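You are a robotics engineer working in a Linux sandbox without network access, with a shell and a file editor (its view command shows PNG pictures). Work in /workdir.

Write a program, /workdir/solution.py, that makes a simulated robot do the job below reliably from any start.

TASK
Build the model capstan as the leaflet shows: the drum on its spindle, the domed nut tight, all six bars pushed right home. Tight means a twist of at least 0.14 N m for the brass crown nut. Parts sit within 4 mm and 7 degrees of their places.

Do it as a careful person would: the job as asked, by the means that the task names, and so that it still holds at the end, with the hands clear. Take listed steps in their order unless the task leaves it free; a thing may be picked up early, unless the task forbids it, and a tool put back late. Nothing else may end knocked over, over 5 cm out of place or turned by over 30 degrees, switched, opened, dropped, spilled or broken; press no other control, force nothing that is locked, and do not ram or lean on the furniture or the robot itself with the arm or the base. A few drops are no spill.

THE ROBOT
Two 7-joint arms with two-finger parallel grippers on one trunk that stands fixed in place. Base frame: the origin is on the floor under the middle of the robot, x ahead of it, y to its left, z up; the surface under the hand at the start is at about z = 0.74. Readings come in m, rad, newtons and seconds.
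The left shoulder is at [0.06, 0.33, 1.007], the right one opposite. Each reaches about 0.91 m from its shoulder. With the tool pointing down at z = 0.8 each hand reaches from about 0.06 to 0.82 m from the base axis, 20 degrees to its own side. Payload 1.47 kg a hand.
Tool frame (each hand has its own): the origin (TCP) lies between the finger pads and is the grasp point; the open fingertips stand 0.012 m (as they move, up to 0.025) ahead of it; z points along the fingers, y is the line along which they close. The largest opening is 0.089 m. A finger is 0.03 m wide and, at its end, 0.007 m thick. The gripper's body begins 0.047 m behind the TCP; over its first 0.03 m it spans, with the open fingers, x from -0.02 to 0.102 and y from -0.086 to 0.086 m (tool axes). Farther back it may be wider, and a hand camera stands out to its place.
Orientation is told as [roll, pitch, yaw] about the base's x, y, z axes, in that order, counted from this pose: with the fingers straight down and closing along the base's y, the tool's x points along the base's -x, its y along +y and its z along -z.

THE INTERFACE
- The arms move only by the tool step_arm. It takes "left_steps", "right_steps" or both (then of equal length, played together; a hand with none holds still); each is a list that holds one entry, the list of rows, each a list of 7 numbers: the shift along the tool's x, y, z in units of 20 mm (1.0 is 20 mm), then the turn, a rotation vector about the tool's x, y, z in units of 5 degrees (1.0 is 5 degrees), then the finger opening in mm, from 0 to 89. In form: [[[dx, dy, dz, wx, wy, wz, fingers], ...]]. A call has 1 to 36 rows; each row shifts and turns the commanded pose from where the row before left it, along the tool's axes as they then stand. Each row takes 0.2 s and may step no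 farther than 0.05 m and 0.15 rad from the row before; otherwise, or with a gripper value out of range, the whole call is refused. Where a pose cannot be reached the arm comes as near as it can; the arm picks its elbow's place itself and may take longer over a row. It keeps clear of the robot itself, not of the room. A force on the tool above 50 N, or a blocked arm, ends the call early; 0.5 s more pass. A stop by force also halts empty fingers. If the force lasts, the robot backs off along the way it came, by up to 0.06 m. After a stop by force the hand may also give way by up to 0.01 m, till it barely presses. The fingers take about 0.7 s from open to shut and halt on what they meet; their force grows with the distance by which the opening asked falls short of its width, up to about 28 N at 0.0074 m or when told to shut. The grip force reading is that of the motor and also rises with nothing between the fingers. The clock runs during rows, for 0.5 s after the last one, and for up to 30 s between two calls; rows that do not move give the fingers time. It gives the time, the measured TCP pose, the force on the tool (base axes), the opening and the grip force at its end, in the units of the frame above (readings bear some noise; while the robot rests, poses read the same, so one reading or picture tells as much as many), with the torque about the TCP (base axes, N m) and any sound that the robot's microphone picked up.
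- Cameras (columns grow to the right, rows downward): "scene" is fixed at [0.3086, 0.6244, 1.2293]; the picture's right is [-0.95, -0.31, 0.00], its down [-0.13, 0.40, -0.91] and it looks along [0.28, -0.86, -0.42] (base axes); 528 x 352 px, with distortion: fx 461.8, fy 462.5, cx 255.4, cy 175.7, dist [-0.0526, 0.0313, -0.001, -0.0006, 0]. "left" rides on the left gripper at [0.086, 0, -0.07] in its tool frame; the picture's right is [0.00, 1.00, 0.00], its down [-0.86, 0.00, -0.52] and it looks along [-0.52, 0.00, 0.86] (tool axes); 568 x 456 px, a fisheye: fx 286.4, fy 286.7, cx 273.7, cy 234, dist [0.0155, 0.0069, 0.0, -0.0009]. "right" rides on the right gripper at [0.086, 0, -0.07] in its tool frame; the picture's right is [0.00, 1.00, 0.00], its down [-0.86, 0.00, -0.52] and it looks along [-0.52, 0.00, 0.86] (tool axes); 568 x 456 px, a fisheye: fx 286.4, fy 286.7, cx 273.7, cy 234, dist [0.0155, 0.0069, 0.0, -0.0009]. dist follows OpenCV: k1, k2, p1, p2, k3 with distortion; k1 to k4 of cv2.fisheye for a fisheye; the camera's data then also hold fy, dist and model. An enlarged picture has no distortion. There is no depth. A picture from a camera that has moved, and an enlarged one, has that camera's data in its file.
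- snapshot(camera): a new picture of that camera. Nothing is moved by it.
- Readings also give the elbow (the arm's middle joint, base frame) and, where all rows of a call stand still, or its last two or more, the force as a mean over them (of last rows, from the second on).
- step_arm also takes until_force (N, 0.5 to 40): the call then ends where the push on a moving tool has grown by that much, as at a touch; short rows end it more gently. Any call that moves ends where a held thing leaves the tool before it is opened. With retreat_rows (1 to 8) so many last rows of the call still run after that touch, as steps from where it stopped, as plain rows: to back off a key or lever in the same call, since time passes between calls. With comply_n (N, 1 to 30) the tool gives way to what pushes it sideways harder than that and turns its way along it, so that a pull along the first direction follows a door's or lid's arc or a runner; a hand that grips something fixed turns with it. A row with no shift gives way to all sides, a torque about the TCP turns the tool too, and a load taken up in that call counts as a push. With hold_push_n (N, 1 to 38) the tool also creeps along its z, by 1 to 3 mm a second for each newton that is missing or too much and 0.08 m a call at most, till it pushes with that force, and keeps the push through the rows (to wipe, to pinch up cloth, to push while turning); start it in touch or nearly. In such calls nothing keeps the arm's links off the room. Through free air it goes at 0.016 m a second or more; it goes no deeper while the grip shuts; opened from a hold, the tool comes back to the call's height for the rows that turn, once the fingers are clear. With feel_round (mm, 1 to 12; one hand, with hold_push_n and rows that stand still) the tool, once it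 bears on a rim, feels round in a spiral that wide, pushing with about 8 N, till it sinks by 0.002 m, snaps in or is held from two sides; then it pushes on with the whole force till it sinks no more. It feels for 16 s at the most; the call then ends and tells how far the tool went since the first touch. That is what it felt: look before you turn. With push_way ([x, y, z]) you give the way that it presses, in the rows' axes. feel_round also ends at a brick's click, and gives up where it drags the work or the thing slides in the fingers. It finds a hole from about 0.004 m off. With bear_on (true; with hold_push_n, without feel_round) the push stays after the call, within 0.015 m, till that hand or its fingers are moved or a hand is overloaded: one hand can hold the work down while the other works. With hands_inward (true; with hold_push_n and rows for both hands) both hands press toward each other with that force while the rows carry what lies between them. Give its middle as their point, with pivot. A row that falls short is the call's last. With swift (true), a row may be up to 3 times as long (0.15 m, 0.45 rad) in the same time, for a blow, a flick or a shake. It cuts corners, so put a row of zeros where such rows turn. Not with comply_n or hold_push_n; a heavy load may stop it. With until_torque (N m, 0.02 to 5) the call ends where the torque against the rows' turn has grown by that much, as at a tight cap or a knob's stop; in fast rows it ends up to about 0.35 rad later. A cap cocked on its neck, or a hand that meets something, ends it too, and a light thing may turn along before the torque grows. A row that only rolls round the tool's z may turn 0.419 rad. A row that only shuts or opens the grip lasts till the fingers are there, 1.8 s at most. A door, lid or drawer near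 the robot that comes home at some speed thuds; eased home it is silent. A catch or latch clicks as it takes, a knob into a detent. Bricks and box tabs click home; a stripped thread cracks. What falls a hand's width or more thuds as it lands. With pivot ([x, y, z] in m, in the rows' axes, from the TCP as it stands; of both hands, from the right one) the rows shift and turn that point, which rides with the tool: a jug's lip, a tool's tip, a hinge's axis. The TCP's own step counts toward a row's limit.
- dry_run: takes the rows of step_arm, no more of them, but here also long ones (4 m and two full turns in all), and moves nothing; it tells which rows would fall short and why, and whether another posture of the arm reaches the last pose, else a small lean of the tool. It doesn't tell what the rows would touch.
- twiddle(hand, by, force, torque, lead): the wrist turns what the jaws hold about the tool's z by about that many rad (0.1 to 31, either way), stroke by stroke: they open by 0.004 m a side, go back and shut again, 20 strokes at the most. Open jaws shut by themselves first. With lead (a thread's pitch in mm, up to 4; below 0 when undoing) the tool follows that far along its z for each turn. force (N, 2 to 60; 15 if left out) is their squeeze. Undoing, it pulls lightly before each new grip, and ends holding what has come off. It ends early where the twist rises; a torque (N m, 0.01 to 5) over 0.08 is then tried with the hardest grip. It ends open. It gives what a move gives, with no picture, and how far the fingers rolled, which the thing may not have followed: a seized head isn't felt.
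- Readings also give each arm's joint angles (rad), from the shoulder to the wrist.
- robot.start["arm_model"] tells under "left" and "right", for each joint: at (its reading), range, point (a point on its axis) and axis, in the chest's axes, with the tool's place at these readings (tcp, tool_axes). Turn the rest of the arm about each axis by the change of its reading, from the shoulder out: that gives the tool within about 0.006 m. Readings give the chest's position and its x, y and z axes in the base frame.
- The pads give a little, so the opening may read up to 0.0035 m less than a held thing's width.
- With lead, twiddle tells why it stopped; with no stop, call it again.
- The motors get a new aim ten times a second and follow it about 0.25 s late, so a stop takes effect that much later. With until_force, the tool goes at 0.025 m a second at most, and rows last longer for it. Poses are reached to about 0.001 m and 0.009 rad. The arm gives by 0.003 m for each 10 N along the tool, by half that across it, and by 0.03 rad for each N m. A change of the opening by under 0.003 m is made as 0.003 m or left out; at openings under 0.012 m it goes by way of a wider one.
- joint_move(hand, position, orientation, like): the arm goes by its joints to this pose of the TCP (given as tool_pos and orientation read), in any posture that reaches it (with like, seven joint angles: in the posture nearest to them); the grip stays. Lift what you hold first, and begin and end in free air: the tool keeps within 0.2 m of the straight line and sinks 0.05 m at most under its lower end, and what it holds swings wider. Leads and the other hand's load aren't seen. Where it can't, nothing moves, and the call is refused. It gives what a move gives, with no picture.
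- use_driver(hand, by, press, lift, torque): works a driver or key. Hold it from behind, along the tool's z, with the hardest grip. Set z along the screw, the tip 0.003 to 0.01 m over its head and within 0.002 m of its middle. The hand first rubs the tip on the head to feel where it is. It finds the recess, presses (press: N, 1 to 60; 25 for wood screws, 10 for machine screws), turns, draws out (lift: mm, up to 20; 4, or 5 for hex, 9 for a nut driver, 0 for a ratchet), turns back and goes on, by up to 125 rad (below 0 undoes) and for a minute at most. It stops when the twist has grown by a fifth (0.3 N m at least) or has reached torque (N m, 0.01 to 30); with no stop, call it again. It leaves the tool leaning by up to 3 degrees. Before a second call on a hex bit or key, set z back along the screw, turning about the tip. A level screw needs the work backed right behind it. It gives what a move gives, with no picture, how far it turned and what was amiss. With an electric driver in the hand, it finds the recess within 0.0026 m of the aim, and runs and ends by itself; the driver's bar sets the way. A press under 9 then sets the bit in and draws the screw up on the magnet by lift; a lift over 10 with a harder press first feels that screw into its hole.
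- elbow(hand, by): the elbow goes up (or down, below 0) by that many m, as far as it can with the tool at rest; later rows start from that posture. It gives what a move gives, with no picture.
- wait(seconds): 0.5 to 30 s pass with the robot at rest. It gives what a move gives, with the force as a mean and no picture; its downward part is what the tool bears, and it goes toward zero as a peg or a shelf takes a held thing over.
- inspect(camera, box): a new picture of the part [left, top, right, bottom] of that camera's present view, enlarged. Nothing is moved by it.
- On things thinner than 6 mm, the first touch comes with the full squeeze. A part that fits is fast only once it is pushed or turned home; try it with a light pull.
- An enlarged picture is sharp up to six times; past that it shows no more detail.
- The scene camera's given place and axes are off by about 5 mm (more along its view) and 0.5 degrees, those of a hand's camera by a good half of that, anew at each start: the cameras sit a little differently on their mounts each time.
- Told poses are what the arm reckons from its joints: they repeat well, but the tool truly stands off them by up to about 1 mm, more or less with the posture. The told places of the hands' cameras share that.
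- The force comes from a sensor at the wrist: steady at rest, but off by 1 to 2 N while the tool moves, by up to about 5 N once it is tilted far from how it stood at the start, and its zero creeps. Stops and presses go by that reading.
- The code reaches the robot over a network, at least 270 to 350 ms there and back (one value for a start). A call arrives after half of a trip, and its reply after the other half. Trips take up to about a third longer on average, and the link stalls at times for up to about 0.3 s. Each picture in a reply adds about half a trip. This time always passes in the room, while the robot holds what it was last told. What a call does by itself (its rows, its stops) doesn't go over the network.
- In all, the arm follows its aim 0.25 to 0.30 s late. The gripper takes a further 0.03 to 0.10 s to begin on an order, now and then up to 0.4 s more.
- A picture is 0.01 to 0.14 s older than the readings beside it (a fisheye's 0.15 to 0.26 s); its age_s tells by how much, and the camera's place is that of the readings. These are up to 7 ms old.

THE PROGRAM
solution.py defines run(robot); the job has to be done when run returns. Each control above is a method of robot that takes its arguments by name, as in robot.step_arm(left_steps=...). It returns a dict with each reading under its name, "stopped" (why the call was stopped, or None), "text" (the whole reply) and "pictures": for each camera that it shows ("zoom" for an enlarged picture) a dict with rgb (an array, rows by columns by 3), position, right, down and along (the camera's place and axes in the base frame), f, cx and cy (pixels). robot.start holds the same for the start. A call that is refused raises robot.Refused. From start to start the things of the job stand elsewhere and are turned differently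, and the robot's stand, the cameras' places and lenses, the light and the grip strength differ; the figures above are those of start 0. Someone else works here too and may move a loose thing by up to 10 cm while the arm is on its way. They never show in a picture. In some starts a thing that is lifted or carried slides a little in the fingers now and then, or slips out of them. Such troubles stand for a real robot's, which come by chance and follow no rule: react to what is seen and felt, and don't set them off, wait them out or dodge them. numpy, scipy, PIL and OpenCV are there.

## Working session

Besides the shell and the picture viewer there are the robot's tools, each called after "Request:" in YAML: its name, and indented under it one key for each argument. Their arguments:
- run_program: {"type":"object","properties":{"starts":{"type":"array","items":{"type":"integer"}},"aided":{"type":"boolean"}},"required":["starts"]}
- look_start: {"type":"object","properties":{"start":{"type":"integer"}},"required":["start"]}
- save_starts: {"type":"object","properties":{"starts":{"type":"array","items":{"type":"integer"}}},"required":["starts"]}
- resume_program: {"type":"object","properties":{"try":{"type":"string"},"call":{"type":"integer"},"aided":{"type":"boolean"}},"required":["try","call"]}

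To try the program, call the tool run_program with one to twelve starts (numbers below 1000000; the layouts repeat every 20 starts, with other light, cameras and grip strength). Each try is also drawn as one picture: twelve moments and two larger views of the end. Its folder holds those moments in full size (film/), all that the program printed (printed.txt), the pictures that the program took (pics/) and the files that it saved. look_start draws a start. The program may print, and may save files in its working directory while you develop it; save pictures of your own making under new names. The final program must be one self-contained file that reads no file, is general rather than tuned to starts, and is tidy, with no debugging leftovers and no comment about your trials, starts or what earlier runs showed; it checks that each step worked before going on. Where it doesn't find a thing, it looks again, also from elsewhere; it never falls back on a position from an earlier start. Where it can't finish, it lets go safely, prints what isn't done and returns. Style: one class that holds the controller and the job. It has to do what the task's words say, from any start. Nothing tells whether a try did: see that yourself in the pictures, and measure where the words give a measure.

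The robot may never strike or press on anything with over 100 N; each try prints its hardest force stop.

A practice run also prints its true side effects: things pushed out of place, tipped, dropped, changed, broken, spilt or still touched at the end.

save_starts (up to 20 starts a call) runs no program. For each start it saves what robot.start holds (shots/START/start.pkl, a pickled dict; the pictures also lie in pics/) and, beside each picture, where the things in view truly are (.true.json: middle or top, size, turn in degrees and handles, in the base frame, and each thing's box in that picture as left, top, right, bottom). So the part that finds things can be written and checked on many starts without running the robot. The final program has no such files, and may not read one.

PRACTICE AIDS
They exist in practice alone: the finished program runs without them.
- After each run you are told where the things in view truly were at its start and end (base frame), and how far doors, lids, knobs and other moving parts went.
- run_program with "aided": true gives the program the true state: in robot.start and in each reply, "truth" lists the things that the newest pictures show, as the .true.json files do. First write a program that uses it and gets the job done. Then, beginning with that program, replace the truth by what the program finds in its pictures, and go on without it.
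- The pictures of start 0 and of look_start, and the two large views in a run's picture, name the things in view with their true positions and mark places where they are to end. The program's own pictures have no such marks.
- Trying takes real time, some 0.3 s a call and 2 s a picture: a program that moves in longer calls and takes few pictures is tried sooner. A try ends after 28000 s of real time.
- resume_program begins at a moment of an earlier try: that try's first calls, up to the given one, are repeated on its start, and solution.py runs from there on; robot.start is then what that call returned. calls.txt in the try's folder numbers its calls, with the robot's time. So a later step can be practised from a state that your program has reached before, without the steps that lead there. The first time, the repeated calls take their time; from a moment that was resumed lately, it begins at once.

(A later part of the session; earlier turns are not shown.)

View /workdir/dev/a.png

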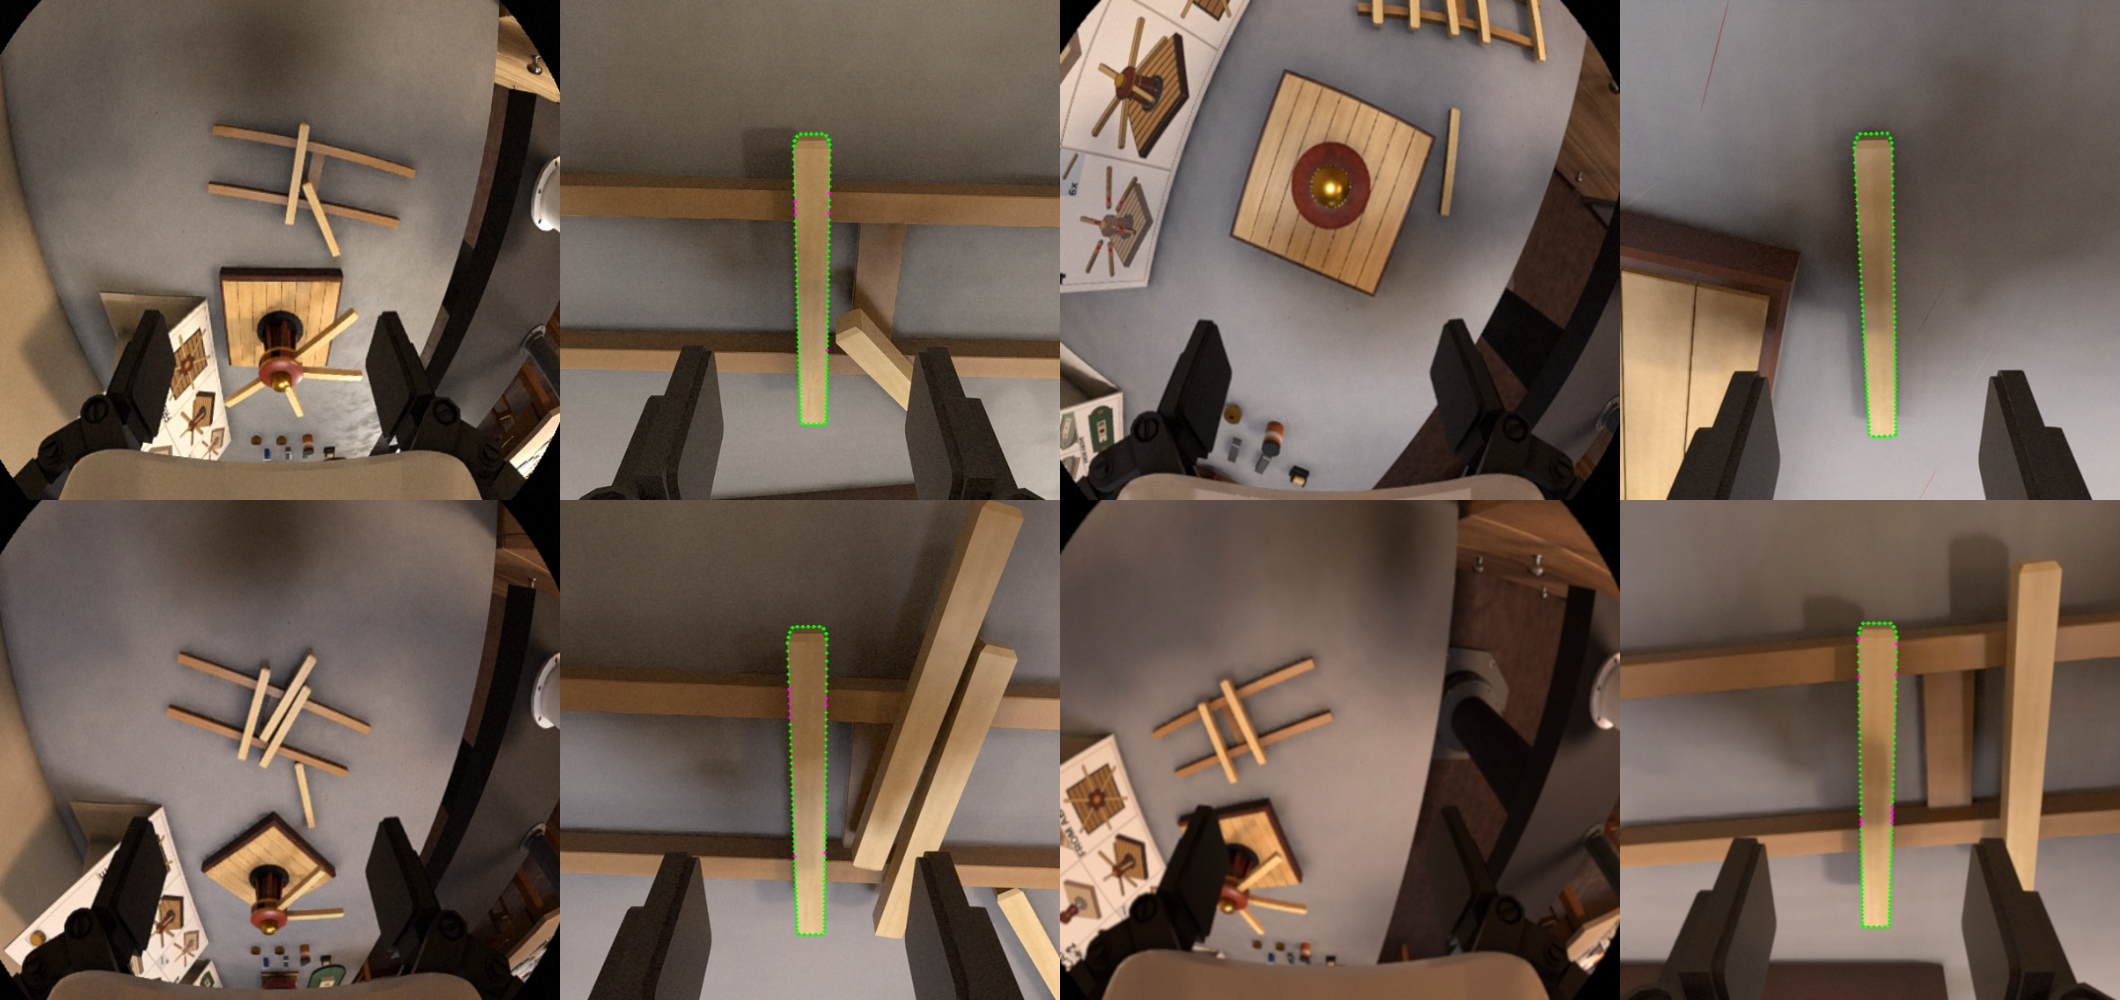

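```bash
cd /workdir; ls; ls dev; wc -l dev/ctl.py; sed -n 1,420p dev/ctl.py
```

```text
dev
pics
runs
shots
solution.py
start0
a.png
aided.py
aidedlib.py
b.png
b1.py
b2.py
bundle.py
ctl.py
ctl_025.py
data.py
dims.py
drop.py
ed.py
ev.sh
fin.py
h1.py
h2.npy
h2.py
h3.py
h4.py
h5.py
held.pkl
ld.py
lib.py
logs.py
mk.sh
mont.py
n1.py
n2.py
n3.py
off.py
probe.py
s1.py
s2.py
s3.py
s4.py
s5.py
show.py
stats.py
summ.py
t1.py
t2.py
t3.py
t4.py
t5.py
t6.py
t7.py
t8.py
t9.py
track.py
vis.py
wrap.py
1080 dev/ctl.py
"""Builds the model capstan: drum on the spindle, crown nut tight, six bars pushed home.

The left hand mounts the drum; the right hand does the nut and the bars, and turns the drum by
each new bar to bring the next socket round. Parts are found by colour in the hand cameras' wide
pictures and then measured, on the table and in the fingers, by fitting their outlines to enlarged
pictures. A pose is a pair (position, axes) in the base frame; lengths are in m, angles in rad.
"""
import cv2
import numpy as np
from scipy.spatial.transform import Rotation

LEFT, RIGHT = "left", "right"
UP = np.array([0.0, 0.0, 1.0])
LEVEL = np.eye(3)
FINGERS_DOWN = np.diag([-1.0, 1.0, -1.0])
LIGHT, RED, YELLOW = np.eye(3)  # the channels of a view's colour maps
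WOOD = YELLOW + 0.3 * LIGHT

SHOULDER = {LEFT: np.array([0.06, 0.33, 1.007]), RIGHT: np.array([0.06, -0.33, 1.007])}
ARM = 0.712  # from the shoulder to the wrist, nearly stretched
REACH = 0.703  # on the level, at the capstan's height, with the fingers straight down
POSTURE = {LEFT: [0.6, 0, 0, 1.9, 0, 1.2, -2.3], RIGHT: [0, 0, 0, 1.8, 0, 1.3, 1.5]}
WOUND = 0.5  # the most that the upper arm may roll out of that posture; thrice that with a full hand
LOOKOUTS = {  # x, y and yaw of the hand for wide pictures
    LEFT: [(0.48, 0.06, 0.2), (0.58, 0.10, 1.0), (0.36, 0.16, 0.2), (0.50, -0.05, 0.3)],
    RIGHT: [(0.55, -0.32, 1.57), (0.45, -0.10, 1.57), (0.40, -0.25, 0.6), (0.62, -0.15, 1.9),
            (0.42, -0.42, 1.2)],
}
PARKING = {LEFT: (0.34, 0.36, 0.7), RIGHT: (0.55, -0.32, 1.57)}
LEAST_SWING = 0.35  # the least yaw of a hand from its arm's direction
WRIST = 0.24  # from the TCP back to the wrist
CLEAR = 0.90  # an empty hand at this height passes over everything on the table
HIGH = 1.0  # height of the hands at lookouts and when parked

TABLE = 0.74
DECK, DECK_HALF = TABLE + 0.025, 0.085
DISC_RADIUS = 0.0348
SEAT = TABLE + 0.029  # top of the black disc that the drum stands on
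SPINDLE_TIP = TABLE + 0.116
DRUM_RADIUS, DRUM_HEIGHT = 0.0286, 0.076
SOCKET = SEAT + 0.0632  # height of the sockets' middles
SOCKET_MOUTH = 0.0277  # from the drum's axis
NUT_TIGHT = SEAT + DRUM_HEIGHT + 0.001  # underside of the nut when it is run down
NUT_TWIST = 0.22
BAR_HALF = 0.055
BAR_HOME = 0.066  # from the drum's axis to the middle of a bar that is right home
BAR_WIDTH, NUT_WIDTH = 0.01, 0.026
DROOP = 0.052  # how far a bar sags in its socket
SIXTH = np.pi / 3
PIVOT = 0.02  # from the drum's axis to the point about which a bar sags and swings
CREPT, LOOSE = 0.002, 0.0035  # a bar this far out is pushed home once more, or for as long as it takes
ASKEW = 0.0014  # a bar this far aside is set straight

# How far a guessed pose may be off: three shifts and three turns, in the thing's own axes.
STANDING = (0.01, 0.01, 0.0003, 0, 0, 0)
STANDING_ROUGHLY = (0.01, 0.01, 0.005, 0, 0, 0)
IN_SOCKET = (0.005, 0.003, 0, 0, 0, 0.2)
LYING = (0.01, 0.01, 0.006, 0, 0.01, 0.1)
CAMERA_PLAY = (0.004, 0.004, 0.004, 0.002, 0.002, 0.002)

MAP_STEP = 0.002
MAP = np.stack(np.meshgrid(np.arange(0.16, 0.90, MAP_STEP), np.arange(-0.58, 0.40, MAP_STEP), [0.0],
                           indexing="ij"), -1)[:, :, 0]


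def turn(vector):
    return Rotation.from_rotvec(vector).as_matrix()


def turn_between(first, second):
    """The rotation vector, in the first axes, that leads to the second axes."""
    return Rotation.from_matrix(first.T @ second).as_rotvec()


def tool_axes(yaw, pitch=0.0, roll=0.0):
    return Rotation.from_euler("xyz", [roll, pitch, yaw]).as_matrix() @ FINGERS_DOWN


def heading(angle):
    return np.array([np.cos(angle), np.sin(angle), 0.0])


def bearing(vector):
    return np.arctan2(vector[1], vector[0])


def span(vector):
    return np.hypot(vector[0], vector[1])


def at(point, z):
    return np.array([point[0], point[1], z])


def wrap(angle, period=2 * np.pi):
    return (angle + period / 2) % period - period / 2


def among(angle, sockets):
    return any(abs(wrap(angle - other)) < SIXTH / 2 for other in sockets)


def ramp(value, low, high):
    return np.clip((value - low) / (high - low), 0, 1)


def ring(radius, z, angles):
    return np.column_stack([radius * np.cos(angles), radius * np.sin(angles), np.full(len(angles), z)])


def compose(outer, inner):
    return outer[0] + outer[1] @ inner[0], outer[1] @ inner[1]


def invert(pose):
    return -pose[1].T @ pose[0], pose[1].T


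class CapstanBuilder:
    """The controller and the job. A step that goes wrong raises RuntimeError and is tried again."""

    def __init__(self, robot):
        self.robot = robot
        self.now = dict(robot.start)
        self.aim = {hand: self.pose(hand) for hand in SHOULDER}
        self.opening = {hand: 89.0 for hand in SHOULDER}
        self.mount_error = {hand: np.zeros(6) for hand in SHOULDER}
        self.calibrated = set()
        self.lens = {hand: self.as_view(hand, robot.start["pictures"][hand]) for hand in SHOULDER}
        self.in_hand = {}  # the pose of what a hand holds, in its tool frame
        self.picked_at = {}
        self.hanging = {hand: 0.0 for hand in SHOULDER}  # how far a held thing hangs below the fingertips
        self.axis = None  # the middle of the disc's top
        self.planks = None  # the direction of the deck's seams, which the bars are lined up with
        self.nut_stopped = False
        self.pushed = []  # the angles of the bars that were pushed home since the drum last turned
        self.straightened = []  # and of those that were set straight since then

    # ---------------------------------------------------------------- pictures

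    def as_view(self, hand, picture):
        """A picture as maps of log brightness, redness and yellowness, with its camera."""
        rgb = np.log(cv2.GaussianBlur(picture["rgb"].astype(np.float32), (0, 0), 0.7) + 8)
        view = {
            "maps": np.dstack([rgb.mean(2), rgb[..., 0] - rgb[..., 1], rgb[..., 1] - rgb[..., 2]]),
            "eye": np.array(picture["position"]),
            "axes": np.column_stack([picture[name] for name in ("right", "down", "along")]),
            "focus": np.array([picture["f"], picture.get("fy", picture["f"])]),
            "middle": np.array([picture["cx"], picture["cy"]]),
            "fisheye": picture["dist"] if picture.get("model") == "fisheye" else None,
            "tool": self.pose(hand),
        }
        return self.remounted(view, self.mount_error[hand])

    @staticmethod
    def remounted(view, error):
        """The view with its camera shifted and turned on the hand by these six numbers."""
        axes = view["tool"][1]
        return {**view, "eye": view["eye"] + axes @ error[:3], "axes": turn(axes @ error[3:]) @ view["axes"]}

    @staticmethod
    def project(view, points):
        local = (points - view["eye"]) @ view["axes"]
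        if view["fisheye"] is None:
            scale = 1 / np.maximum(local[..., 2], 1e-4)
        else:
            radius = np.hypot(local[..., 0], local[..., 1]) + 1e-12
            angle = np.arctan2(radius, local[..., 2])
            scale = angle * np.polyval([*view["fisheye"][::-1], 1], angle ** 2) / radius
        return view["middle"] + view["focus"] * local[..., :2] * scale[..., None]

    @staticmethod
    def within(view, pixels):
        return np.all((pixels > 3) & (pixels < np.array(view["maps"].shape[1::-1]) - 4), axis=-1)

    @staticmethod
    def sample(maps, pixels):
        grid = pixels.astype(np.float32).reshape(len(pixels), -1, 2)
        values = cv2.remap(maps, grid, None, cv2.INTER_LINEAR, borderMode=cv2.BORDER_REPLICATE)
        return values.reshape(pixels.shape[:-1] + (3,))

    def look(self, hand):
        return self.as_view(hand, self.read(self.robot.snapshot(camera=hand))["pictures"][hand])

    def zoom(self, hand, outline, pose, margin=0.012):
        """An enlarged picture of the thing that is expected at this pose."""
        lens = self.lens[hand]
        place, axes = compose(compose(lens["tool"], invert(self.pose(hand))), pose)
        points = outline(axes.T @ (lens["eye"] - place))[0] @ axes.T + place
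        pixels = self.project(lens, points[:, None] + margin * np.vstack([LEVEL, -LEVEL])).reshape(-1, 2)
        size = np.array(lens["maps"].shape[1::-1])
        side = int(np.clip(np.ptp(pixels, axis=0).max(), 95, size.min()))
        corner = np.clip((pixels.min(0) + pixels.max(0) - side) / 2, 0, size - side).astype(int)
        reply = self.robot.inspect(camera=hand, box=[*corner.tolist(), *(corner + side).tolist()])
        return self.as_view(hand, self.read(reply)["pictures"]["zoom"])

    # ---------------------------------------------------------------- outlines
    # Given the eye's place in a part's own frame, an outline lists points on the part's visible
    # edges, a second point just along each edge, and the colour that is stronger on its left.

    @staticmethod
    def rim(eye, radius, z, colour, share=0.9):
        """The side of a circle round the z axis that faces the eye."""
        half = share * np.arccos(min(1.0, radius / max(span(eye), 1e-6)))
        angles = bearing(eye) + np.linspace(-half, half, 36)
        return np.array([ring(radius, z, angles), ring(radius, z, angles + 0.01), np.tile(colour, (36, 1))])

    @staticmethod
    def silhouette(eye, corners, colour, count):
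        """The border of the convex body with these corners."""
        rays = corners - eye
        ahead = rays.mean(0) / np.linalg.norm(rays.mean(0))
        right = np.cross(ahead, LEVEL[np.argmin(np.abs(ahead))])
        flat = rays @ np.column_stack([right, np.cross(ahead, right)]) / (rays @ ahead)[:, None]
        order = cv2.convexHull((1000 * flat).astype(np.float32), clockwise=True, returnPoints=False).ravel()
        order = np.append(order, order[0])
        way = np.append(0, np.cumsum(np.linalg.norm(np.diff(flat[order], axis=0), axis=1)))
        stops = (np.arange(count) + 0.5) / count
        points = [np.column_stack([np.interp(stops + step, way / way[-1], c) for c in corners[order].T])
                  for step in (0, 1e-4)]
        return np.array([*points, np.tile(colour, (count, 1))])

    def turned(self, eye, profile, colour, count=80):
        """The border of a convex body with this profile (radius, z) round the z axis."""
        angles = np.arange(48) * np.pi / 24
        return self.silhouette(eye, np.vstack([ring(*level, angles) for level in profile]), colour, count)

    def top_outline(self, eye):
        """The red top of the drum, which is all that shows from straight above."""
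        return self.turned(eye, [(0.0289, 0.0731), (0.0253, DRUM_HEIGHT)], RED)

    def head_outline(self, eye):
        bands = [self.rim(eye, DRUM_RADIUS, z, side * YELLOW)
                 for z, side in ((0.0526, 1), (0.0580, -1), (0.0678, 1), (0.0728, -1))]
        top = self.top_outline(eye)
        return np.hstack([*bands, top[:, top[0, :, :2] @ eye[:2] < 0]])

    def drum_outline(self, eye):
        return np.hstack([self.head_outline(eye), self.rim(eye, 0.0268, 0, -LIGHT)])

    def capstan_outline(self, eye):
        """The drum's head over the disc, as they stand when the drum is seated."""
        return np.hstack([self.head_outline(eye), self.rim(eye, DISC_RADIUS, DECK - SEAT, -LIGHT, 1.0)])

    def disc_outline(self, eye):
        return self.turned(eye, [(DISC_RADIUS, DECK - SEAT), (DISC_RADIUS, 0)], -LIGHT)

    def nut_outline(self, eye):
        dome = [(0.0131 * np.cos(a), 0.0084 + 0.0096 * np.sin(a)) for a in np.linspace(0, np.pi / 2, 10)]
        border = self.turned(eye, [(0.013, 0), *dome], YELLOW)
        border[2, border[0, :, 2] > 0.004] -= 0.5 * LIGHT
        return border

    def dome_outline(self, eye):
        """The nut on the spindle, where its knurl mirrors the drum and only the dome stands out."""
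        border = self.nut_outline(eye)
        border[2] = YELLOW - RED
        return border[:, border[0, :, 2] > 0.004]

    def bar_outline(self, eye):
        signs = np.array([(x, y, z) for x in (-1, 1) for y in (-1, 1) for z in (-1, 1)])
        corners = np.vstack([signs * (BAR_HALF - 0.002, 0.005, 0.005), signs * (BAR_HALF, 0.0039, 0.0038)])
        border = self.silhouette(eye, corners, WOOD, 120)
        ends = border[:, np.abs(border[0, :, 0]) > BAR_HALF - 0.0021]
        return np.hstack([border, ends, ends])

    def bar_end_outline(self, eye):
        """The outer half of a bar. Where its end face shows, that is redder than the table, if not brighter."""
        border = self.bar_outline(eye)
        border[2, (border[0, :, 0] < 0.001 - BAR_HALF) & (border[0, :, 2] < 0)] = 1.5 * RED + 0.5 * YELLOW
        return border[:, border[0, :, 0] < 0]

    def bar_tip_outline(self, eye):
        """The inner half of the held bar, whose tip is seen against the drum."""
        border = self.bar_outline(eye)
        tip = border[0, :, 0] > BAR_HALF - 0.0021
        border[2, tip] = 0.3 * LIGHT - 0.5 * RED
        return np.hstack([border[:, border[0, :, 0] > 0], border[:, tip]])

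    # ---------------------------------------------------------------- fitting

    def lay(self, view, outline, pose):
        """The outline's points that fall in the picture, with pixel, normal and colour."""
        place, axes = pose
        points, onward, colours = outline(axes.T @ (view["eye"] - place))
        pixels = self.project(view, points @ axes.T + place)
        along = self.project(view, onward @ axes.T + place) - pixels
        normals = along[:, ::-1] * (1, -1) / (np.linalg.norm(along, axis=1)[:, None] + 1e-12)
        seen = self.within(view, pixels)
        return points[seen], pixels[seen], normals[seen], colours[seen]

    def best_shift(self, view, pixels, normals, colours, reach):
        """The shift of a whole outline, within so many pixels, that meets the most edges."""
        step = max(2.0, reach / 14)
        maps = cv2.GaussianBlur(view["maps"], (0, 0), 0.6 * step)
        steps = np.arange(-int(reach / step), int(reach / step) + 1) * step
        shifts = np.stack(np.meshgrid(steps, steps), -1).reshape(-1, 2)
        left, right = [self.sample(maps, (pixels + side * step * normals)[:, None] + shifts) for side in (1, -1)]
        score = np.clip(np.einsum("nsc,nc->ns", left - right, colours), -0.1, 0.4).mean(0)
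        return shifts[np.argmax(score - 0.02 * (shifts ** 2).sum(1) / reach ** 2)]

    def nearest_edges(self, view, pixels, normals, colours, reach):
        """For each point, the distance along its normal to the likeliest edge, and that edge's weight."""
        steps = np.arange(-reach - 4.0, reach + 5)
        lines = pixels[:, None] + steps[:, None] * normals[:, None]
        sideways = (normals[:, ::-1] * (2, -2))[:, None]
        values = sum(self.sample(view["maps"], lines + side * sideways) for side in (-1, 0, 1)) / 3
        kernel = np.array([[-0.15, -0.4, -0.45, 0, 0.45, 0.4, 0.15]])
        slope = cv2.filter2D(np.einsum("nsc,nc->ns", values, colours), -1, kernel)[:, 3:-3]
        before, here, after, steps = slope[:, :-2], slope[:, 1:-1], slope[:, 2:], steps[4:-4]
        peaks = (here >= before) & (here > after) & (here > 0.05)
        best = np.arange(len(pixels)), np.argmax(peaks * np.abs(here) ** 0.5 * 0.5 ** (steps / reach) ** 2, 1)
        fine = 0.5 * (before - after)[best] / np.minimum((before - 2 * here + after)[best], -1e-6)
        return steps[best[1]] + np.clip(fine, -0.5, 0.5), peaks[best] * ramp(here[best], 0, 0.2)

    def fit(self, views, outline, pose, spread, search=0.012, mount_spread=(0,) * 6):
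        """Fits an outline to pictures, from a guessed pose that may be off by about spread.

        An outline may be a tuple of pieces, which are sought separately. spread holds three shifts and
        three turns in the part's axes; mount_spread frees the camera's place on the hand too. Returns
        the pose, the share of the outline that lies on edges, and the camera's correction.
        """
        pieces = outline if isinstance(outline, tuple) else (outline,)
        spread = np.array([*spread, *mount_spread], float)
        free = np.diag(spread)[spread > 0]

        def state(guess):
            change = guess @ free
            moved = [self.remounted(view, change[6:]) for view in views for _ in pieces]
            return compose(pose, (change[:3], turn(change[3:6]))), moved

        def misses(guess, marks):
            (place, axes), moved = state(guess)
            return np.concatenate([((self.project(view, points @ axes.T + place) - edges) * normals).sum(1)
                                   for view, (points, edges, normals) in zip(moved, marks)])

        guess, unit = np.zeros(len(free)), np.eye(len(free))
        for reach in (None, 10, 6, 4, 3):
            trial, moved = state(guess)
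            marks, weights = [], []
            for view, piece in zip(moved, pieces * len(views)):
                points, pixels, normals, colours = self.lay(view, piece, trial)
                if len(points) < 20:
                    return pose, 0.0, np.zeros(6)
                if reach:
                    offsets, weight = self.nearest_edges(view, pixels, normals, colours, reach)
                else:
                    wide = search * view["focus"][0] / np.linalg.norm(trial[0] - view["eye"])
                    offsets = normals @ self.best_shift(view, pixels, normals, colours, wide)
                    weight = np.full(len(points), 0.01)
                marks.append((points, pixels + offsets[:, None] * normals, normals))
                weights.append(weight)
            weights, miss = np.concatenate(weights), misses(guess, marks)
            slopes = np.column_stack([(misses(guess + 1e-3 * e, marks) - miss) / 1e-3 for e in unit])
            step = np.zeros(len(free))
            for scale in (reach or 1e4) / np.arange(1, 5):
                trust = slopes.T * weights / (1 + ((miss + slopes @ step) / scale) ** 2) ** 2 / 4
                step = np.linalg.solve(trust @ slopes + unit, -trust @ miss - guess)
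            guess = guess + step
        share = np.mean(weights * (np.abs(miss + slopes @ step) < 2))
        return state(guess)[0], share, (guess @ free)[6:]

    def socket_angle(self, view, axis):
        """The direction of the drum's sockets, modulo a sixth of a turn, and how plainly they show."""
        angles = bearing(view["eye"] - axis) + np.radians(np.arange(-70, 70, 0.25))
        wall = np.array([ring(SOCKET_MOUTH, SOCKET + z, angles) for z in np.linspace(-0.003, 0.003, 7)])
        light = self.sample(view["maps"], self.project(view, wall + at(axis, 0)))[..., 0].mean(0)
        rise = np.convolve(light, np.repeat([1, 0, -1], [8, 3, 8]) / 8, "same")
        rise[:10] = rise[-10:] = 0
        half = int(np.degrees(np.arcsin(0.0055 / SOCKET_MOUTH)) * 4)
        edges = np.clip(np.roll(rise, -half), 0, 0.8) ** 0.5 * np.clip(-np.roll(rise, half), 0, 0.8) ** 0.5
        edges[:half] = edges[-half:] = 0
        score = np.bincount(np.arange(len(angles)) % 240, edges)
        score = np.convolve(np.tile(score, 3), np.ones(5) / 5, "same")[240:480]
        return angles[np.argmax(score)], score.max()

    # ---------------------------------------------------------------- finding

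    def from_above(self, view, z):
        """A wide picture redrawn on the level z of the map, in colours relative to the table's."""
        pixels = self.project(view, MAP + z * UP)
        rays = (MAP + z * UP - view["eye"]) @ view["tool"][1]
        seen = self.within(view, pixels) & (rays[..., 2] > -0.45 * rays[..., 0])
        colours = self.sample(view["maps"], pixels)
        shown = colours[::4, ::4][seen[::4, ::4]]
        table = np.median(shown[shown[:, 0] >= np.median(shown[:, 0])], axis=0)
        return np.moveaxis((colours - table) * seen[..., None], -1, 0).astype(np.float32)

    @staticmethod
    def ring_mean(image, inner, outer):
        steps = np.arange(-int(outer / MAP_STEP), int(outer / MAP_STEP) + 1) * MAP_STEP
        radius = np.hypot(*np.meshgrid(steps, steps))
        kernel = ((radius >= inner) & (radius <= outer)).astype(np.float32)
        return cv2.filter2D(image, -1, kernel / kernel.sum(), borderType=cv2.BORDER_CONSTANT)

    @staticmethod
    def peaks(score, least, apart, most):
        """The map cells where a score peaks, best first."""
        score, cells = score.copy(), []
        while score.max() > least and len(cells) < most:
            cells.append(np.unravel_index(np.argmax(score), score.shape))
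            score[np.linalg.norm(MAP - MAP[cells[-1]], axis=-1) < apart] = least
        return cells

    def spot_base(self, view):
        """Places where a wooden deck surrounds something that is not wood."""
        light, red, yellow = self.from_above(view, SEAT)
        wood = ramp(yellow, 0.1, 0.22) * ramp(red, 0.5, 0.35) * ramp(light, -0.9, -0.6)
        score = (self.ring_mean(wood, 0.042, 0.08) - self.ring_mean(wood, 0, 0.03)
                 - 0.5 * self.ring_mean(wood, 0.12, 0.135))
        return [(at(MAP[cell], SEAT), LEVEL) for cell in self.peaks(score, 0.3, 0.06, 2)]

    def spot_drum(self, view, foot=TABLE):
        """Places of a round red top at the height of the standing drum's."""
        red = ramp(self.from_above(view, foot + DRUM_HEIGHT)[1], 0.3, 0.5)
        score = self.ring_mean(red, 0, 0.026) - self.ring_mean(red, 0.033, 0.042)
        return [(at(MAP[cell], foot), LEVEL) for cell in self.peaks(score, 0.3, 0.04, 3)]

    def spot_nut(self, view):
        """Places of small round brass things."""
```

```bash
cd /workdir; sed -n 420,790p dev/ctl.py
```

```text
        """Places of small round brass things."""
        _, red, yellow = self.from_above(view, TABLE + 0.009)
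        brass = ramp(yellow - red, 0.15, 0.4) * ramp(yellow, 0.35, 0.6)
        score = self.ring_mean(brass, 0, 0.011) - self.ring_mean(brass, 0.019, 0.026)
        return [(at(MAP[cell], TABLE), LEVEL) for cell in self.peaks(score, 0.25, 0.025, 5)]

    def spot_bars(self, view):
        """Poses of pale wooden strips of a bar's length and width."""
        z = TABLE + 0.017
        light, _, yellow = self.from_above(view, z)
        wood = np.clip(yellow, -0.05, 0.4) + 0.3 * np.clip(light, -0.6, 0.3)
        side = int(np.hypot(*wood.shape))
        best, yaw = np.zeros_like(wood), np.zeros_like(wood)
        for degrees in range(0, 180, 5):
            warp = cv2.getRotationMatrix2D((wood.shape[1] / 2, wood.shape[0] / 2), degrees, 1)
            warp[:, 2] += (side - np.array(wood.shape[::-1])) / 2
            piece = cv2.blur(cv2.warpAffine(wood, warp, (side, side)), (13, 3))
            ridge = piece - np.maximum(np.roll(piece, 6, 0), np.roll(piece, -6, 0))
            parts = [np.roll(ridge, shift, 1) for shift in (-20, -7, 7, 20)]
            beyond = np.maximum(np.roll(ridge, 35, 1), np.roll(ridge, -35, 1)).clip(0)
            score = (np.mean(parts, 0) + np.min(parts, 0) - beyond) / 2
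            score = cv2.warpAffine(score, warp, wood.shape[::-1], flags=cv2.INTER_LINEAR | cv2.WARP_INVERSE_MAP)
            yaw[score > best] = np.radians(90 - degrees)
            best = np.maximum(best, score)
        return [(at(MAP[cell], z), turn(yaw[cell] * UP)) for cell in self.peaks(best, 0.1, 0.03, 10)]

    def shine(self, view, nut):
        """How much the brightest spot on a nut outshines the rest: the crown nut is the polished one."""
        steps = np.linspace(-0.007, 0.007, 15)
        patch = np.stack([*np.meshgrid(steps, steps), np.full((15, 15), 0.011)], -1)
        light = self.sample(view["maps"], self.project(view, nut[0] + patch))[..., 0]
        return np.percentile(light, 99) - np.median(light)

    def has_ends(self, view, bar):
        """Whether a strip is seen to end where a bar does: the bar rest's rails are as wide, but run on."""
        lengths = np.outer((-1, 1), BAR_HALF + np.linspace(0.008, 0.02, 5)).ravel()
        beyond = np.array([[(x, y, 0) for x in lengths] for y in (-0.012, 0, 0.012)])
        pixels = self.project(view, bar[0] + beyond @ bar[1].T)
        left, middle, right = self.sample(view["maps"], pixels) @ WOOD
        ridge = np.median((middle - (left + right) / 2).reshape(2, -1), axis=1)
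        return self.within(view, pixels).all() and ridge.max() < 0.07

    def find_base(self, hand, view):
        for guess in self.spot_base(view):
            close = self.zoom(hand, self.capstan_outline, guess, 0.025)
            for outline in (self.capstan_outline, self.disc_outline):
                pose, share, _ = self.fit([close], outline, guess, STANDING_ROUGHLY, 0.025)
                if share > 0.55:
                    return at(pose[0], SEAT), LEVEL
        return None

    def find_drum(self, hand, view):
        for guess in self.spot_drum(view):
            close = self.zoom(hand, self.drum_outline, guess, 0.02)
            pose, share, _ = self.fit([close], self.drum_outline, guess, STANDING_ROUGHLY, 0.02)
            if share > 0.45:
                return at(pose[0], TABLE), LEVEL
        return None

    def find_nut(self, hand, view):
        for guess in sorted(self.spot_nut(view), key=lambda nut: -self.shine(view, nut))[:3]:
            close = self.zoom(hand, self.nut_outline, guess)
            pose, share, _ = self.fit([close], self.nut_outline, guess, STANDING_ROUGHLY)
            if share > 0.6 and self.shine(close, pose) > 0.55:
                return at(pose[0], TABLE), LEVEL
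        return None

    def find_bar(self, hand, view):
        best, least = None, 0.83
        for guess in self.spot_bars(view):
            ray = guess[0] - view["eye"]
            if span(view["eye"] + ray * (SOCKET - view["eye"][2]) / ray[2] - self.axis) > BAR_HOME + 0.03:
                pose, share, _ = self.fit([view], self.bar_outline, guess, LYING)
                if share > least and TABLE < pose[0][2] < DECK + 0.012 and self.has_ends(view, pose):
                    best, least = pose, share
        return best

    def find(self, hand, name, finder):
        """Looks for a thing from where the hand is, then from one lookout after another."""
        for lookout in [None, *LOOKOUTS[hand]]:
            if lookout:
                self.travel(hand, (at(lookout, HIGH), tool_axes(lookout[2])))
            pose = finder(hand, self.look(hand))
            if pose is not None:
                return pose
        raise RuntimeError(f"the {name} is not in sight")

    def calibrate(self, hand, outline, pose):
        """Learns how the camera sits on the hand by looking at the drum from three sides."""
        if hand in self.calibrated:
            return pose
        views = []
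        for swing in (0.6, 1.4, 2.2):
            self.travel(hand, (pose[0] + 0.135 * UP, tool_axes(self.outward(hand, pose[0]) + swing)))
            views.append(self.zoom(hand, outline, pose, 0.02))
        pose, share, error = self.fit(views, outline, pose, (0.01, 0.01, 0, 0, 0, 0), 0.02, CAMERA_PLAY)
        if share < 0.6:
            raise RuntimeError("the drum is not where it was seen")
        self.mount_error[hand] = error
        self.calibrated.add(hand)
        return pose

    def sight_base(self, hand, outline, station):
        """Measures the base from the pose station(), following it if it has been moved."""
        for _ in range(5):
            self.travel(hand, station())
            if self.unwind(hand):
                self.travel(hand, station())
            view = self.zoom(hand, outline, (self.axis, LEVEL))
            (place, _), share, _ = self.fit([view], outline, (self.axis, LEVEL), STANDING)
            if share < 0.45 or hand not in self.calibrated:
                (place, _), share, _ = self.fit([view], outline, (self.axis, LEVEL), STANDING_ROUGHLY)
            if share < 0.45:
                self.axis = self.find(hand, "base", self.find_base)[0]
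                continue
            self.axis, moved = at(place, SEAT), span(place - self.axis)
            if moved < 0.008:
                return view
        raise RuntimeError("the base cannot be made out")

    def sight_held(self, hand, spread, least, *pieces):
        """Measures how a thing now sits in the fingers, by these pieces of its outline."""
        guess = self.held(hand)
        view = self.zoom(hand, lambda eye: np.hstack([piece(eye) for piece in pieces]), guess, 0.01)
        pose, share, _ = self.fit([view], pieces, guess, spread)
        for tilt in (0.12, -0.12, 0.25, -0.25):
            if share < least + 0.15 and spread[4]:
                tilted = self.fit([view], pieces, (guess[0], guess[1] @ turn([0, tilt, 0])), spread)
                pose, share = max((pose, share), tilted[:2], key=lambda result: result[1])
        if share < least:
            raise RuntimeError("it is not clear how the part sits in the fingers")
        self.in_hand[hand] = compose(invert(self.pose(hand)), pose)

    def plank_angle(self, view):
        """The direction of the seams in the deck."""
        steps = np.arange(-0.075, 0.075, 0.0005)
        patch = np.stack([*np.meshgrid(steps, steps), np.full((len(steps),) * 2, DECK - SEAT)], -1)
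        light = self.sample(view["maps"], self.project(view, self.axis + patch))[..., 0]
        slope = cv2.Sobel(light, -1, 1, 0) + 1j * cv2.Sobel(light, -1, 0, 1)
        radius = np.hypot(patch[..., 0], patch[..., 1])
        slope = slope[(radius > 0.05) & (radius < 0.075)]
        return np.angle(np.sum(slope ** 2 / (np.abs(slope) ** 2 + 0.3))) / 2 + np.pi / 2

    def survey_bars(self):
        """Looks down on the capstan. Lists each filled socket's angle, and how far out and aside its bar sits."""
        def station():
            yaw = self.outward(RIGHT, self.axis) + 1.65
            return at(self.axis + 0.06 * heading(yaw), 0.96), tool_axes(yaw, 0.3)

        self.sight_base(RIGHT, self.top_outline, station)
        view = self.zoom(RIGHT, lambda eye: self.turned(eye, [(0.125, SOCKET - SEAT)], RED), (self.axis, LEVEL))
        angles = np.radians(np.arange(0, 360, 0.5))
        spokes = np.array([ring(radius, SOCKET, angles) for radius in np.linspace(0.095, 0.115, 8)])
        wood = (self.sample(view["maps"], self.project(view, at(self.axis, 0) + spokes)) @ WOOD).mean(0)
        ridge = np.clip(wood - np.maximum(np.roll(wood, 11), np.roll(wood, -11)), 0, 0.3)
        score = sum(np.roll(ridge, shift) for shift in range(-4, 5)).reshape(6, -1).sum(0)
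        seen = []
        for angle in angles[np.argmax(score)] + SIXTH * np.arange(6):
            guess = self.bar_pose(angle, BAR_HOME, DROOP)
            (place, axes), share, _ = self.fit([view], self.bar_end_outline, guess, IN_SOCKET, 0.008)
            if share > 0.48 and abs(axes[:, 1] @ (place - self.axis)) < 0.004:
                seen.append((angle, place, share, bearing(self.axis - place - (BAR_HOME - PIVOT) * axes[:, 0])))
        if not seen or self.planks is None:
            self.planks = self.plank_angle(view)
        drum = np.angle(sum(share ** 4 * np.exp(6j * root) for _, _, share, root in seen)) / 6
        bars = []
        for angle, place, share, _ in seen:
            angle += wrap(drum - angle, SIXTH)
            inward, aside, _ = compose(invert(self.bar_pose(angle, BAR_HOME)), (place, LEVEL))[0]
            bars.append((angle, -inward if share > 0.85 else min(-inward, LOOSE), aside))
        return bars

    # ---------------------------------------------------------------- motion

    def read(self, reply):
        self.now.update(reply)
        return reply

    def pose(self, hand):
        roll, pitch, yaw = self.now[hand + "_orientation"]
        return np.array(self.now[hand + "_tool_pos"]), tool_axes(yaw, pitch, roll)

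    def off_by(self, hand, pose):
        """How far the hand is from a pose, with a turn counted at a finger's length."""
        place, axes = self.pose(hand)
        return max(np.linalg.norm(place - pose[0]), 0.06 * np.linalg.norm(turn_between(axes, pose[1])))

    @staticmethod
    def outward(hand, point):
        return bearing(point - SHOULDER[hand])

    def reachable(self, hand, pose):
        """A pose of the hand, brought toward the shoulder if the arm is too short for it."""
        wrist = pose[0] - WRIST * pose[1][:, 2] - SHOULDER[hand]
        beyond = span(wrist) - np.sqrt(ARM ** 2 - wrist[2] ** 2)
        return pose[0] - max(0, beyond) * heading(bearing(wrist)), pose[1]

    def swing(self, hand, pose):
        """The hand's yaw from the arm's own direction. The wrist cannot pass through zero."""
        return (bearing(-pose[1][:, 0]) - self.outward(hand, pose[0])) % (2 * np.pi)

    def follow(self, hand, poses, **feel):
        """Steps through poses. Returns why a feeling move stopped, or None if it ran to its end."""
        for first in range(0, len(poses), 36):
            rows = []
            for pose in poses[first:first + 36]:
                shift, spin = compose(invert(self.aim[hand]), pose)
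                rows.append([*(shift / 0.02).tolist(), *(np.degrees(turn_between(LEVEL, spin)) / 5).tolist(),
                             float(self.opening[hand])])
                self.aim[hand] = pose
            reply = self.read(self.robot.step_arm(**{hand + "_steps": [rows]}, **feel))
            astray = self.off_by(hand, self.aim[hand]) > 0.004
            if reply["stopped"] or astray or "hold_push_n" in feel:
                self.aim[hand] = self.pose(hand)
            if hand in self.in_hand and self.now[hand + "_width"] < 0.004:
                del self.in_hand[hand]
                raise RuntimeError("the part slipped out of the fingers")
            if feel and (reply["stopped"] or "hold_push_n" in feel):
                return reply["stopped"]
            if reply["stopped"] or astray:
                raise RuntimeError(reply["stopped"] or f"the {hand} hand did not get where it was sent")
        return None

    @staticmethod
    def line(start, end, step, eased=True):
        spin = turn_between(start[1], end[1])
        count = int(max(np.linalg.norm(end[0] - start[0]) / step, np.linalg.norm(spin) / 0.09)) + 1
        shares = np.arange(1, count + 1) / count
        if eased:
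            shares = (1 - np.cos(np.pi * shares)) / 2
        return [(start[0] + share * (end[0] - start[0]), start[1] @ turn(share * spin)) for share in shares]

    def go(self, hand, *way, step=0.012):
        way = [self.aim[hand], *way]
        self.follow(hand, [pose for leg in zip(way, way[1:]) for pose in self.line(*leg, step)] + way[-1:])

    def settle(self, hand, pose):
        """Goes to a pose in free air and takes out what the arm is still off."""
        self.go(hand, pose)
        for _ in range(3):
            if self.off_by(hand, pose) > 0.00035:
                self.aim[hand] = self.pose(hand)
                self.go(hand, pose)

    def touch(self, hand, pose, force, step=0.004):
        """Moves toward a pose till something pushes back. Returns whether it did."""
        return bool(self.follow(hand, self.line(self.aim[hand], pose, step, eased=False), until_force=force))

    def travel(self, hand, pose):
        """Goes up, across on the robot's side of the table, away from the leaflets, and down."""
        start = self.aim[hand]
        clear = CLEAR + self.hanging[hand] * (hand in self.in_hand)
        ends = [at(end[0], max(end[0][2], clear)) for end in (start, pose)]
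        near, far = sorted(ends, key=lambda end: end[0])
        corner = (near + far) / 2
        if span(far - near) > 0.12:
            corner = np.array([near[0], far[1], max(near[2], far[2])])
        before, after = [self.swing(hand, end) + self.outward(hand, end[0]) for end in (start, pose)]
        way = [(ends[0], start[1]), (corner, turn((after - before) / 2 * UP) @ start[1]), (ends[1], pose[1]), pose]
        self.go(hand, *[self.reachable(hand, stop) for stop in way], step=0.018 if hand in self.in_hand else 0.028)

    def fingers(self, hand, opening):
        self.opening[hand] = opening
        self.follow(hand, [self.aim[hand]] * 3)
        return self.now[hand + "_width"]

    def park(self, hand):
        self.aim[hand] = self.pose(hand)
        self.travel(hand, (at(PARKING[hand], HIGH), tool_axes(PARKING[hand][2])))

    def take_posture(self, hand):
        """Brings an arm to its first lookout with the wrist wound the way that the job needs."""
        x, y, yaw = LOOKOUTS[hand][0]
        self.read(self.robot.joint_move(hand=hand, position=[x, y, HIGH], orientation=[0.0, 0.0, yaw],
                                        like=POSTURE[hand]))
        self.aim[hand] = self.pose(hand)
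        return self.off_by(hand, (at((x, y), HIGH), tool_axes(yaw))) < 0.01

    def unwind(self, hand):
        """Takes the first posture again if the shoulder has wound round, which shifts the hand off its told pose."""
        if abs(self.now[hand + "_joint angles"][2]) < WOUND * (3 if hand in self.in_hand else 1):
            return False
        self.travel(hand, (at(LOOKOUTS[hand][0], HIGH), tool_axes(LOOKOUTS[hand][0][2])))
        return self.take_posture(hand)

    # ---------------------------------------------------------------- handling

    def held(self, hand):
        return compose(self.pose(hand), self.in_hand[hand])

    def holding_at(self, hand, pose):
        """The pose of the hand that puts what it holds at this pose."""
        return compose(pose, invert(self.in_hand[hand]))

    def leaned(self, hand, place, axes):
        """A pose of the hand, with the wrist leaned toward the shoulder as far as reach demands."""
        beyond = span(place - WRIST * axes[:, 2] - SHOULDER[hand]) - REACH
        sideways = heading(self.outward(hand, place) - np.pi / 2)
        return place, turn(np.arcsin(np.clip(beyond / WRIST, 0, 0.7)) * sideways) @ axes

    def room(self, pose, opening):
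        """How far the fingers and the gripper's body would be from the base and from loose things."""
        half = opening / 2000
        fingers = [(x, side * (half + out), z) for x in (-0.015, 0.015) for side in (-1, 1)
                   for out, z in ((0, 0.025), (0.008, 0.025), (0.015, 0), (0.035, -0.02), (0.042, -0.047))]
        body = [(x, y, -0.047) for x in (-0.02, 0.02, 0.06, 0.105) for y in (-0.05, 0, 0.05)]
        points = pose[0] + np.array(fingers + body) @ pose[1].T
        out = np.linalg.norm((points - self.axis)[:, :2], axis=1)
        gaps = [np.maximum(out - 1.3 * DECK_HALF, points[:, 2] - DECK),
                np.maximum(out - DRUM_RADIUS, points[:, 2] - SPINDLE_TIP)]
        return np.min(gaps)

    def roomiest(self, grasps, opening):
        """The first of these poses that leaves the hand room, or else the one that leaves the most."""
        return max(grasps, key=lambda pose: min(self.room(pose, opening), 0.015))

    def drum_grasp(self, drum):
        """The hand leans back by as much as it will need to reach over the spindle."""
        place = drum[0] + (DRUM_HEIGHT - 0.01) * UP
        lean = np.clip((span(self.axis - SHOULDER[LEFT]) - 0.63) / 0.2, 0.5, 0.85)
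        yaws = self.outward(LEFT, place) + np.arange(0.55, 2.5, 0.2)
        return self.roomiest([self.leaned(LEFT, place, tool_axes(yaw, -lean)) for yaw in yaws], 89)

    def nut_grasp(self, nut):
        place = nut[0] + 0.0275 * UP
        yaws = self.outward(RIGHT, place) + np.array([1.2, 1.6, 0.8, 2.0, 2.4, 0.45, 2.8, 3.2])
        return self.roomiest([self.leaned(RIGHT, place, tool_axes(yaw)) for yaw in yaws], 45)

    def bar_grasp(self, bar):
        yaw = self.outward(RIGHT, bar[0]) + LEAST_SWING
        place, axes = self.leaned(RIGHT, bar[0], tool_axes(yaw + (bearing(bar[1][:, 0]) - yaw) % np.pi))
        return place - max(0.015, TABLE + 0.0275 - place[2]) * axes[:, 2], axes

    def straddle(self, hand, pose, opening):
        """Comes in along the open fingers from a little way off."""
        self.opening[hand] = opening
        self.settle(hand, compose(pose, (-0.03 * UP, LEVEL)))
        if self.touch(hand, pose, 6):
            raise RuntimeError("the fingers met something on their way in")

    def grip(self, hand, pose, opening, width):
        self.straddle(hand, pose, opening)
        if abs(self.fingers(hand, 0) - width) > 0.004:
            raise RuntimeError("the fingers did not shut on the part")

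    def close_up(self, hand, outline, pose, spread, grasp, least):
        """Measures a thing from just over the place where it is to be gripped. Returns view and pose."""
        self.opening[hand] = 89 if hand == LEFT else 50
        self.travel(hand, compose(grasp(pose), (-(0.07 if hand == LEFT else 0.05) * UP, LEVEL)))
        view = self.zoom(hand, outline, pose, 0.025)
        pose, share, _ = self.fit([view], outline, pose, spread)
        if share < least:
            raise RuntimeError("the part is no longer where it was seen")
        return view, pose

    def pick(self, hand, pose, grasp, opening, width):
        """Grips the thing at this pose and notes how it sits in the fingers."""
        self.grip(hand, grasp(pose), opening, width)
        place, axes = compose(invert(self.pose(hand)), pose)
        tilt = np.arctan2(-axes[0, 2], -axes[2, 2])
        self.in_hand[hand] = place * (1, 0, 1), turn([0, tilt, 0]) @ FINGERS_DOWN
        self.picked_at[hand] = self.held(hand)
        self.hanging[hand] = self.pose(hand)[0][2] - pose[0][2] - 0.02

    def let_go(self, hand):
        """Opens the fingers a little and draws them back."""
        self.in_hand.pop(hand, None)
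        if self.opening[hand] == 0:
            self.fingers(hand, min(89, 1000 * self.now[hand + "_width"] + 16))
        if self.aim[hand][0][2] < CLEAR:
            place, axes = compose(self.aim[hand], (-0.03 * UP, LEVEL))
```

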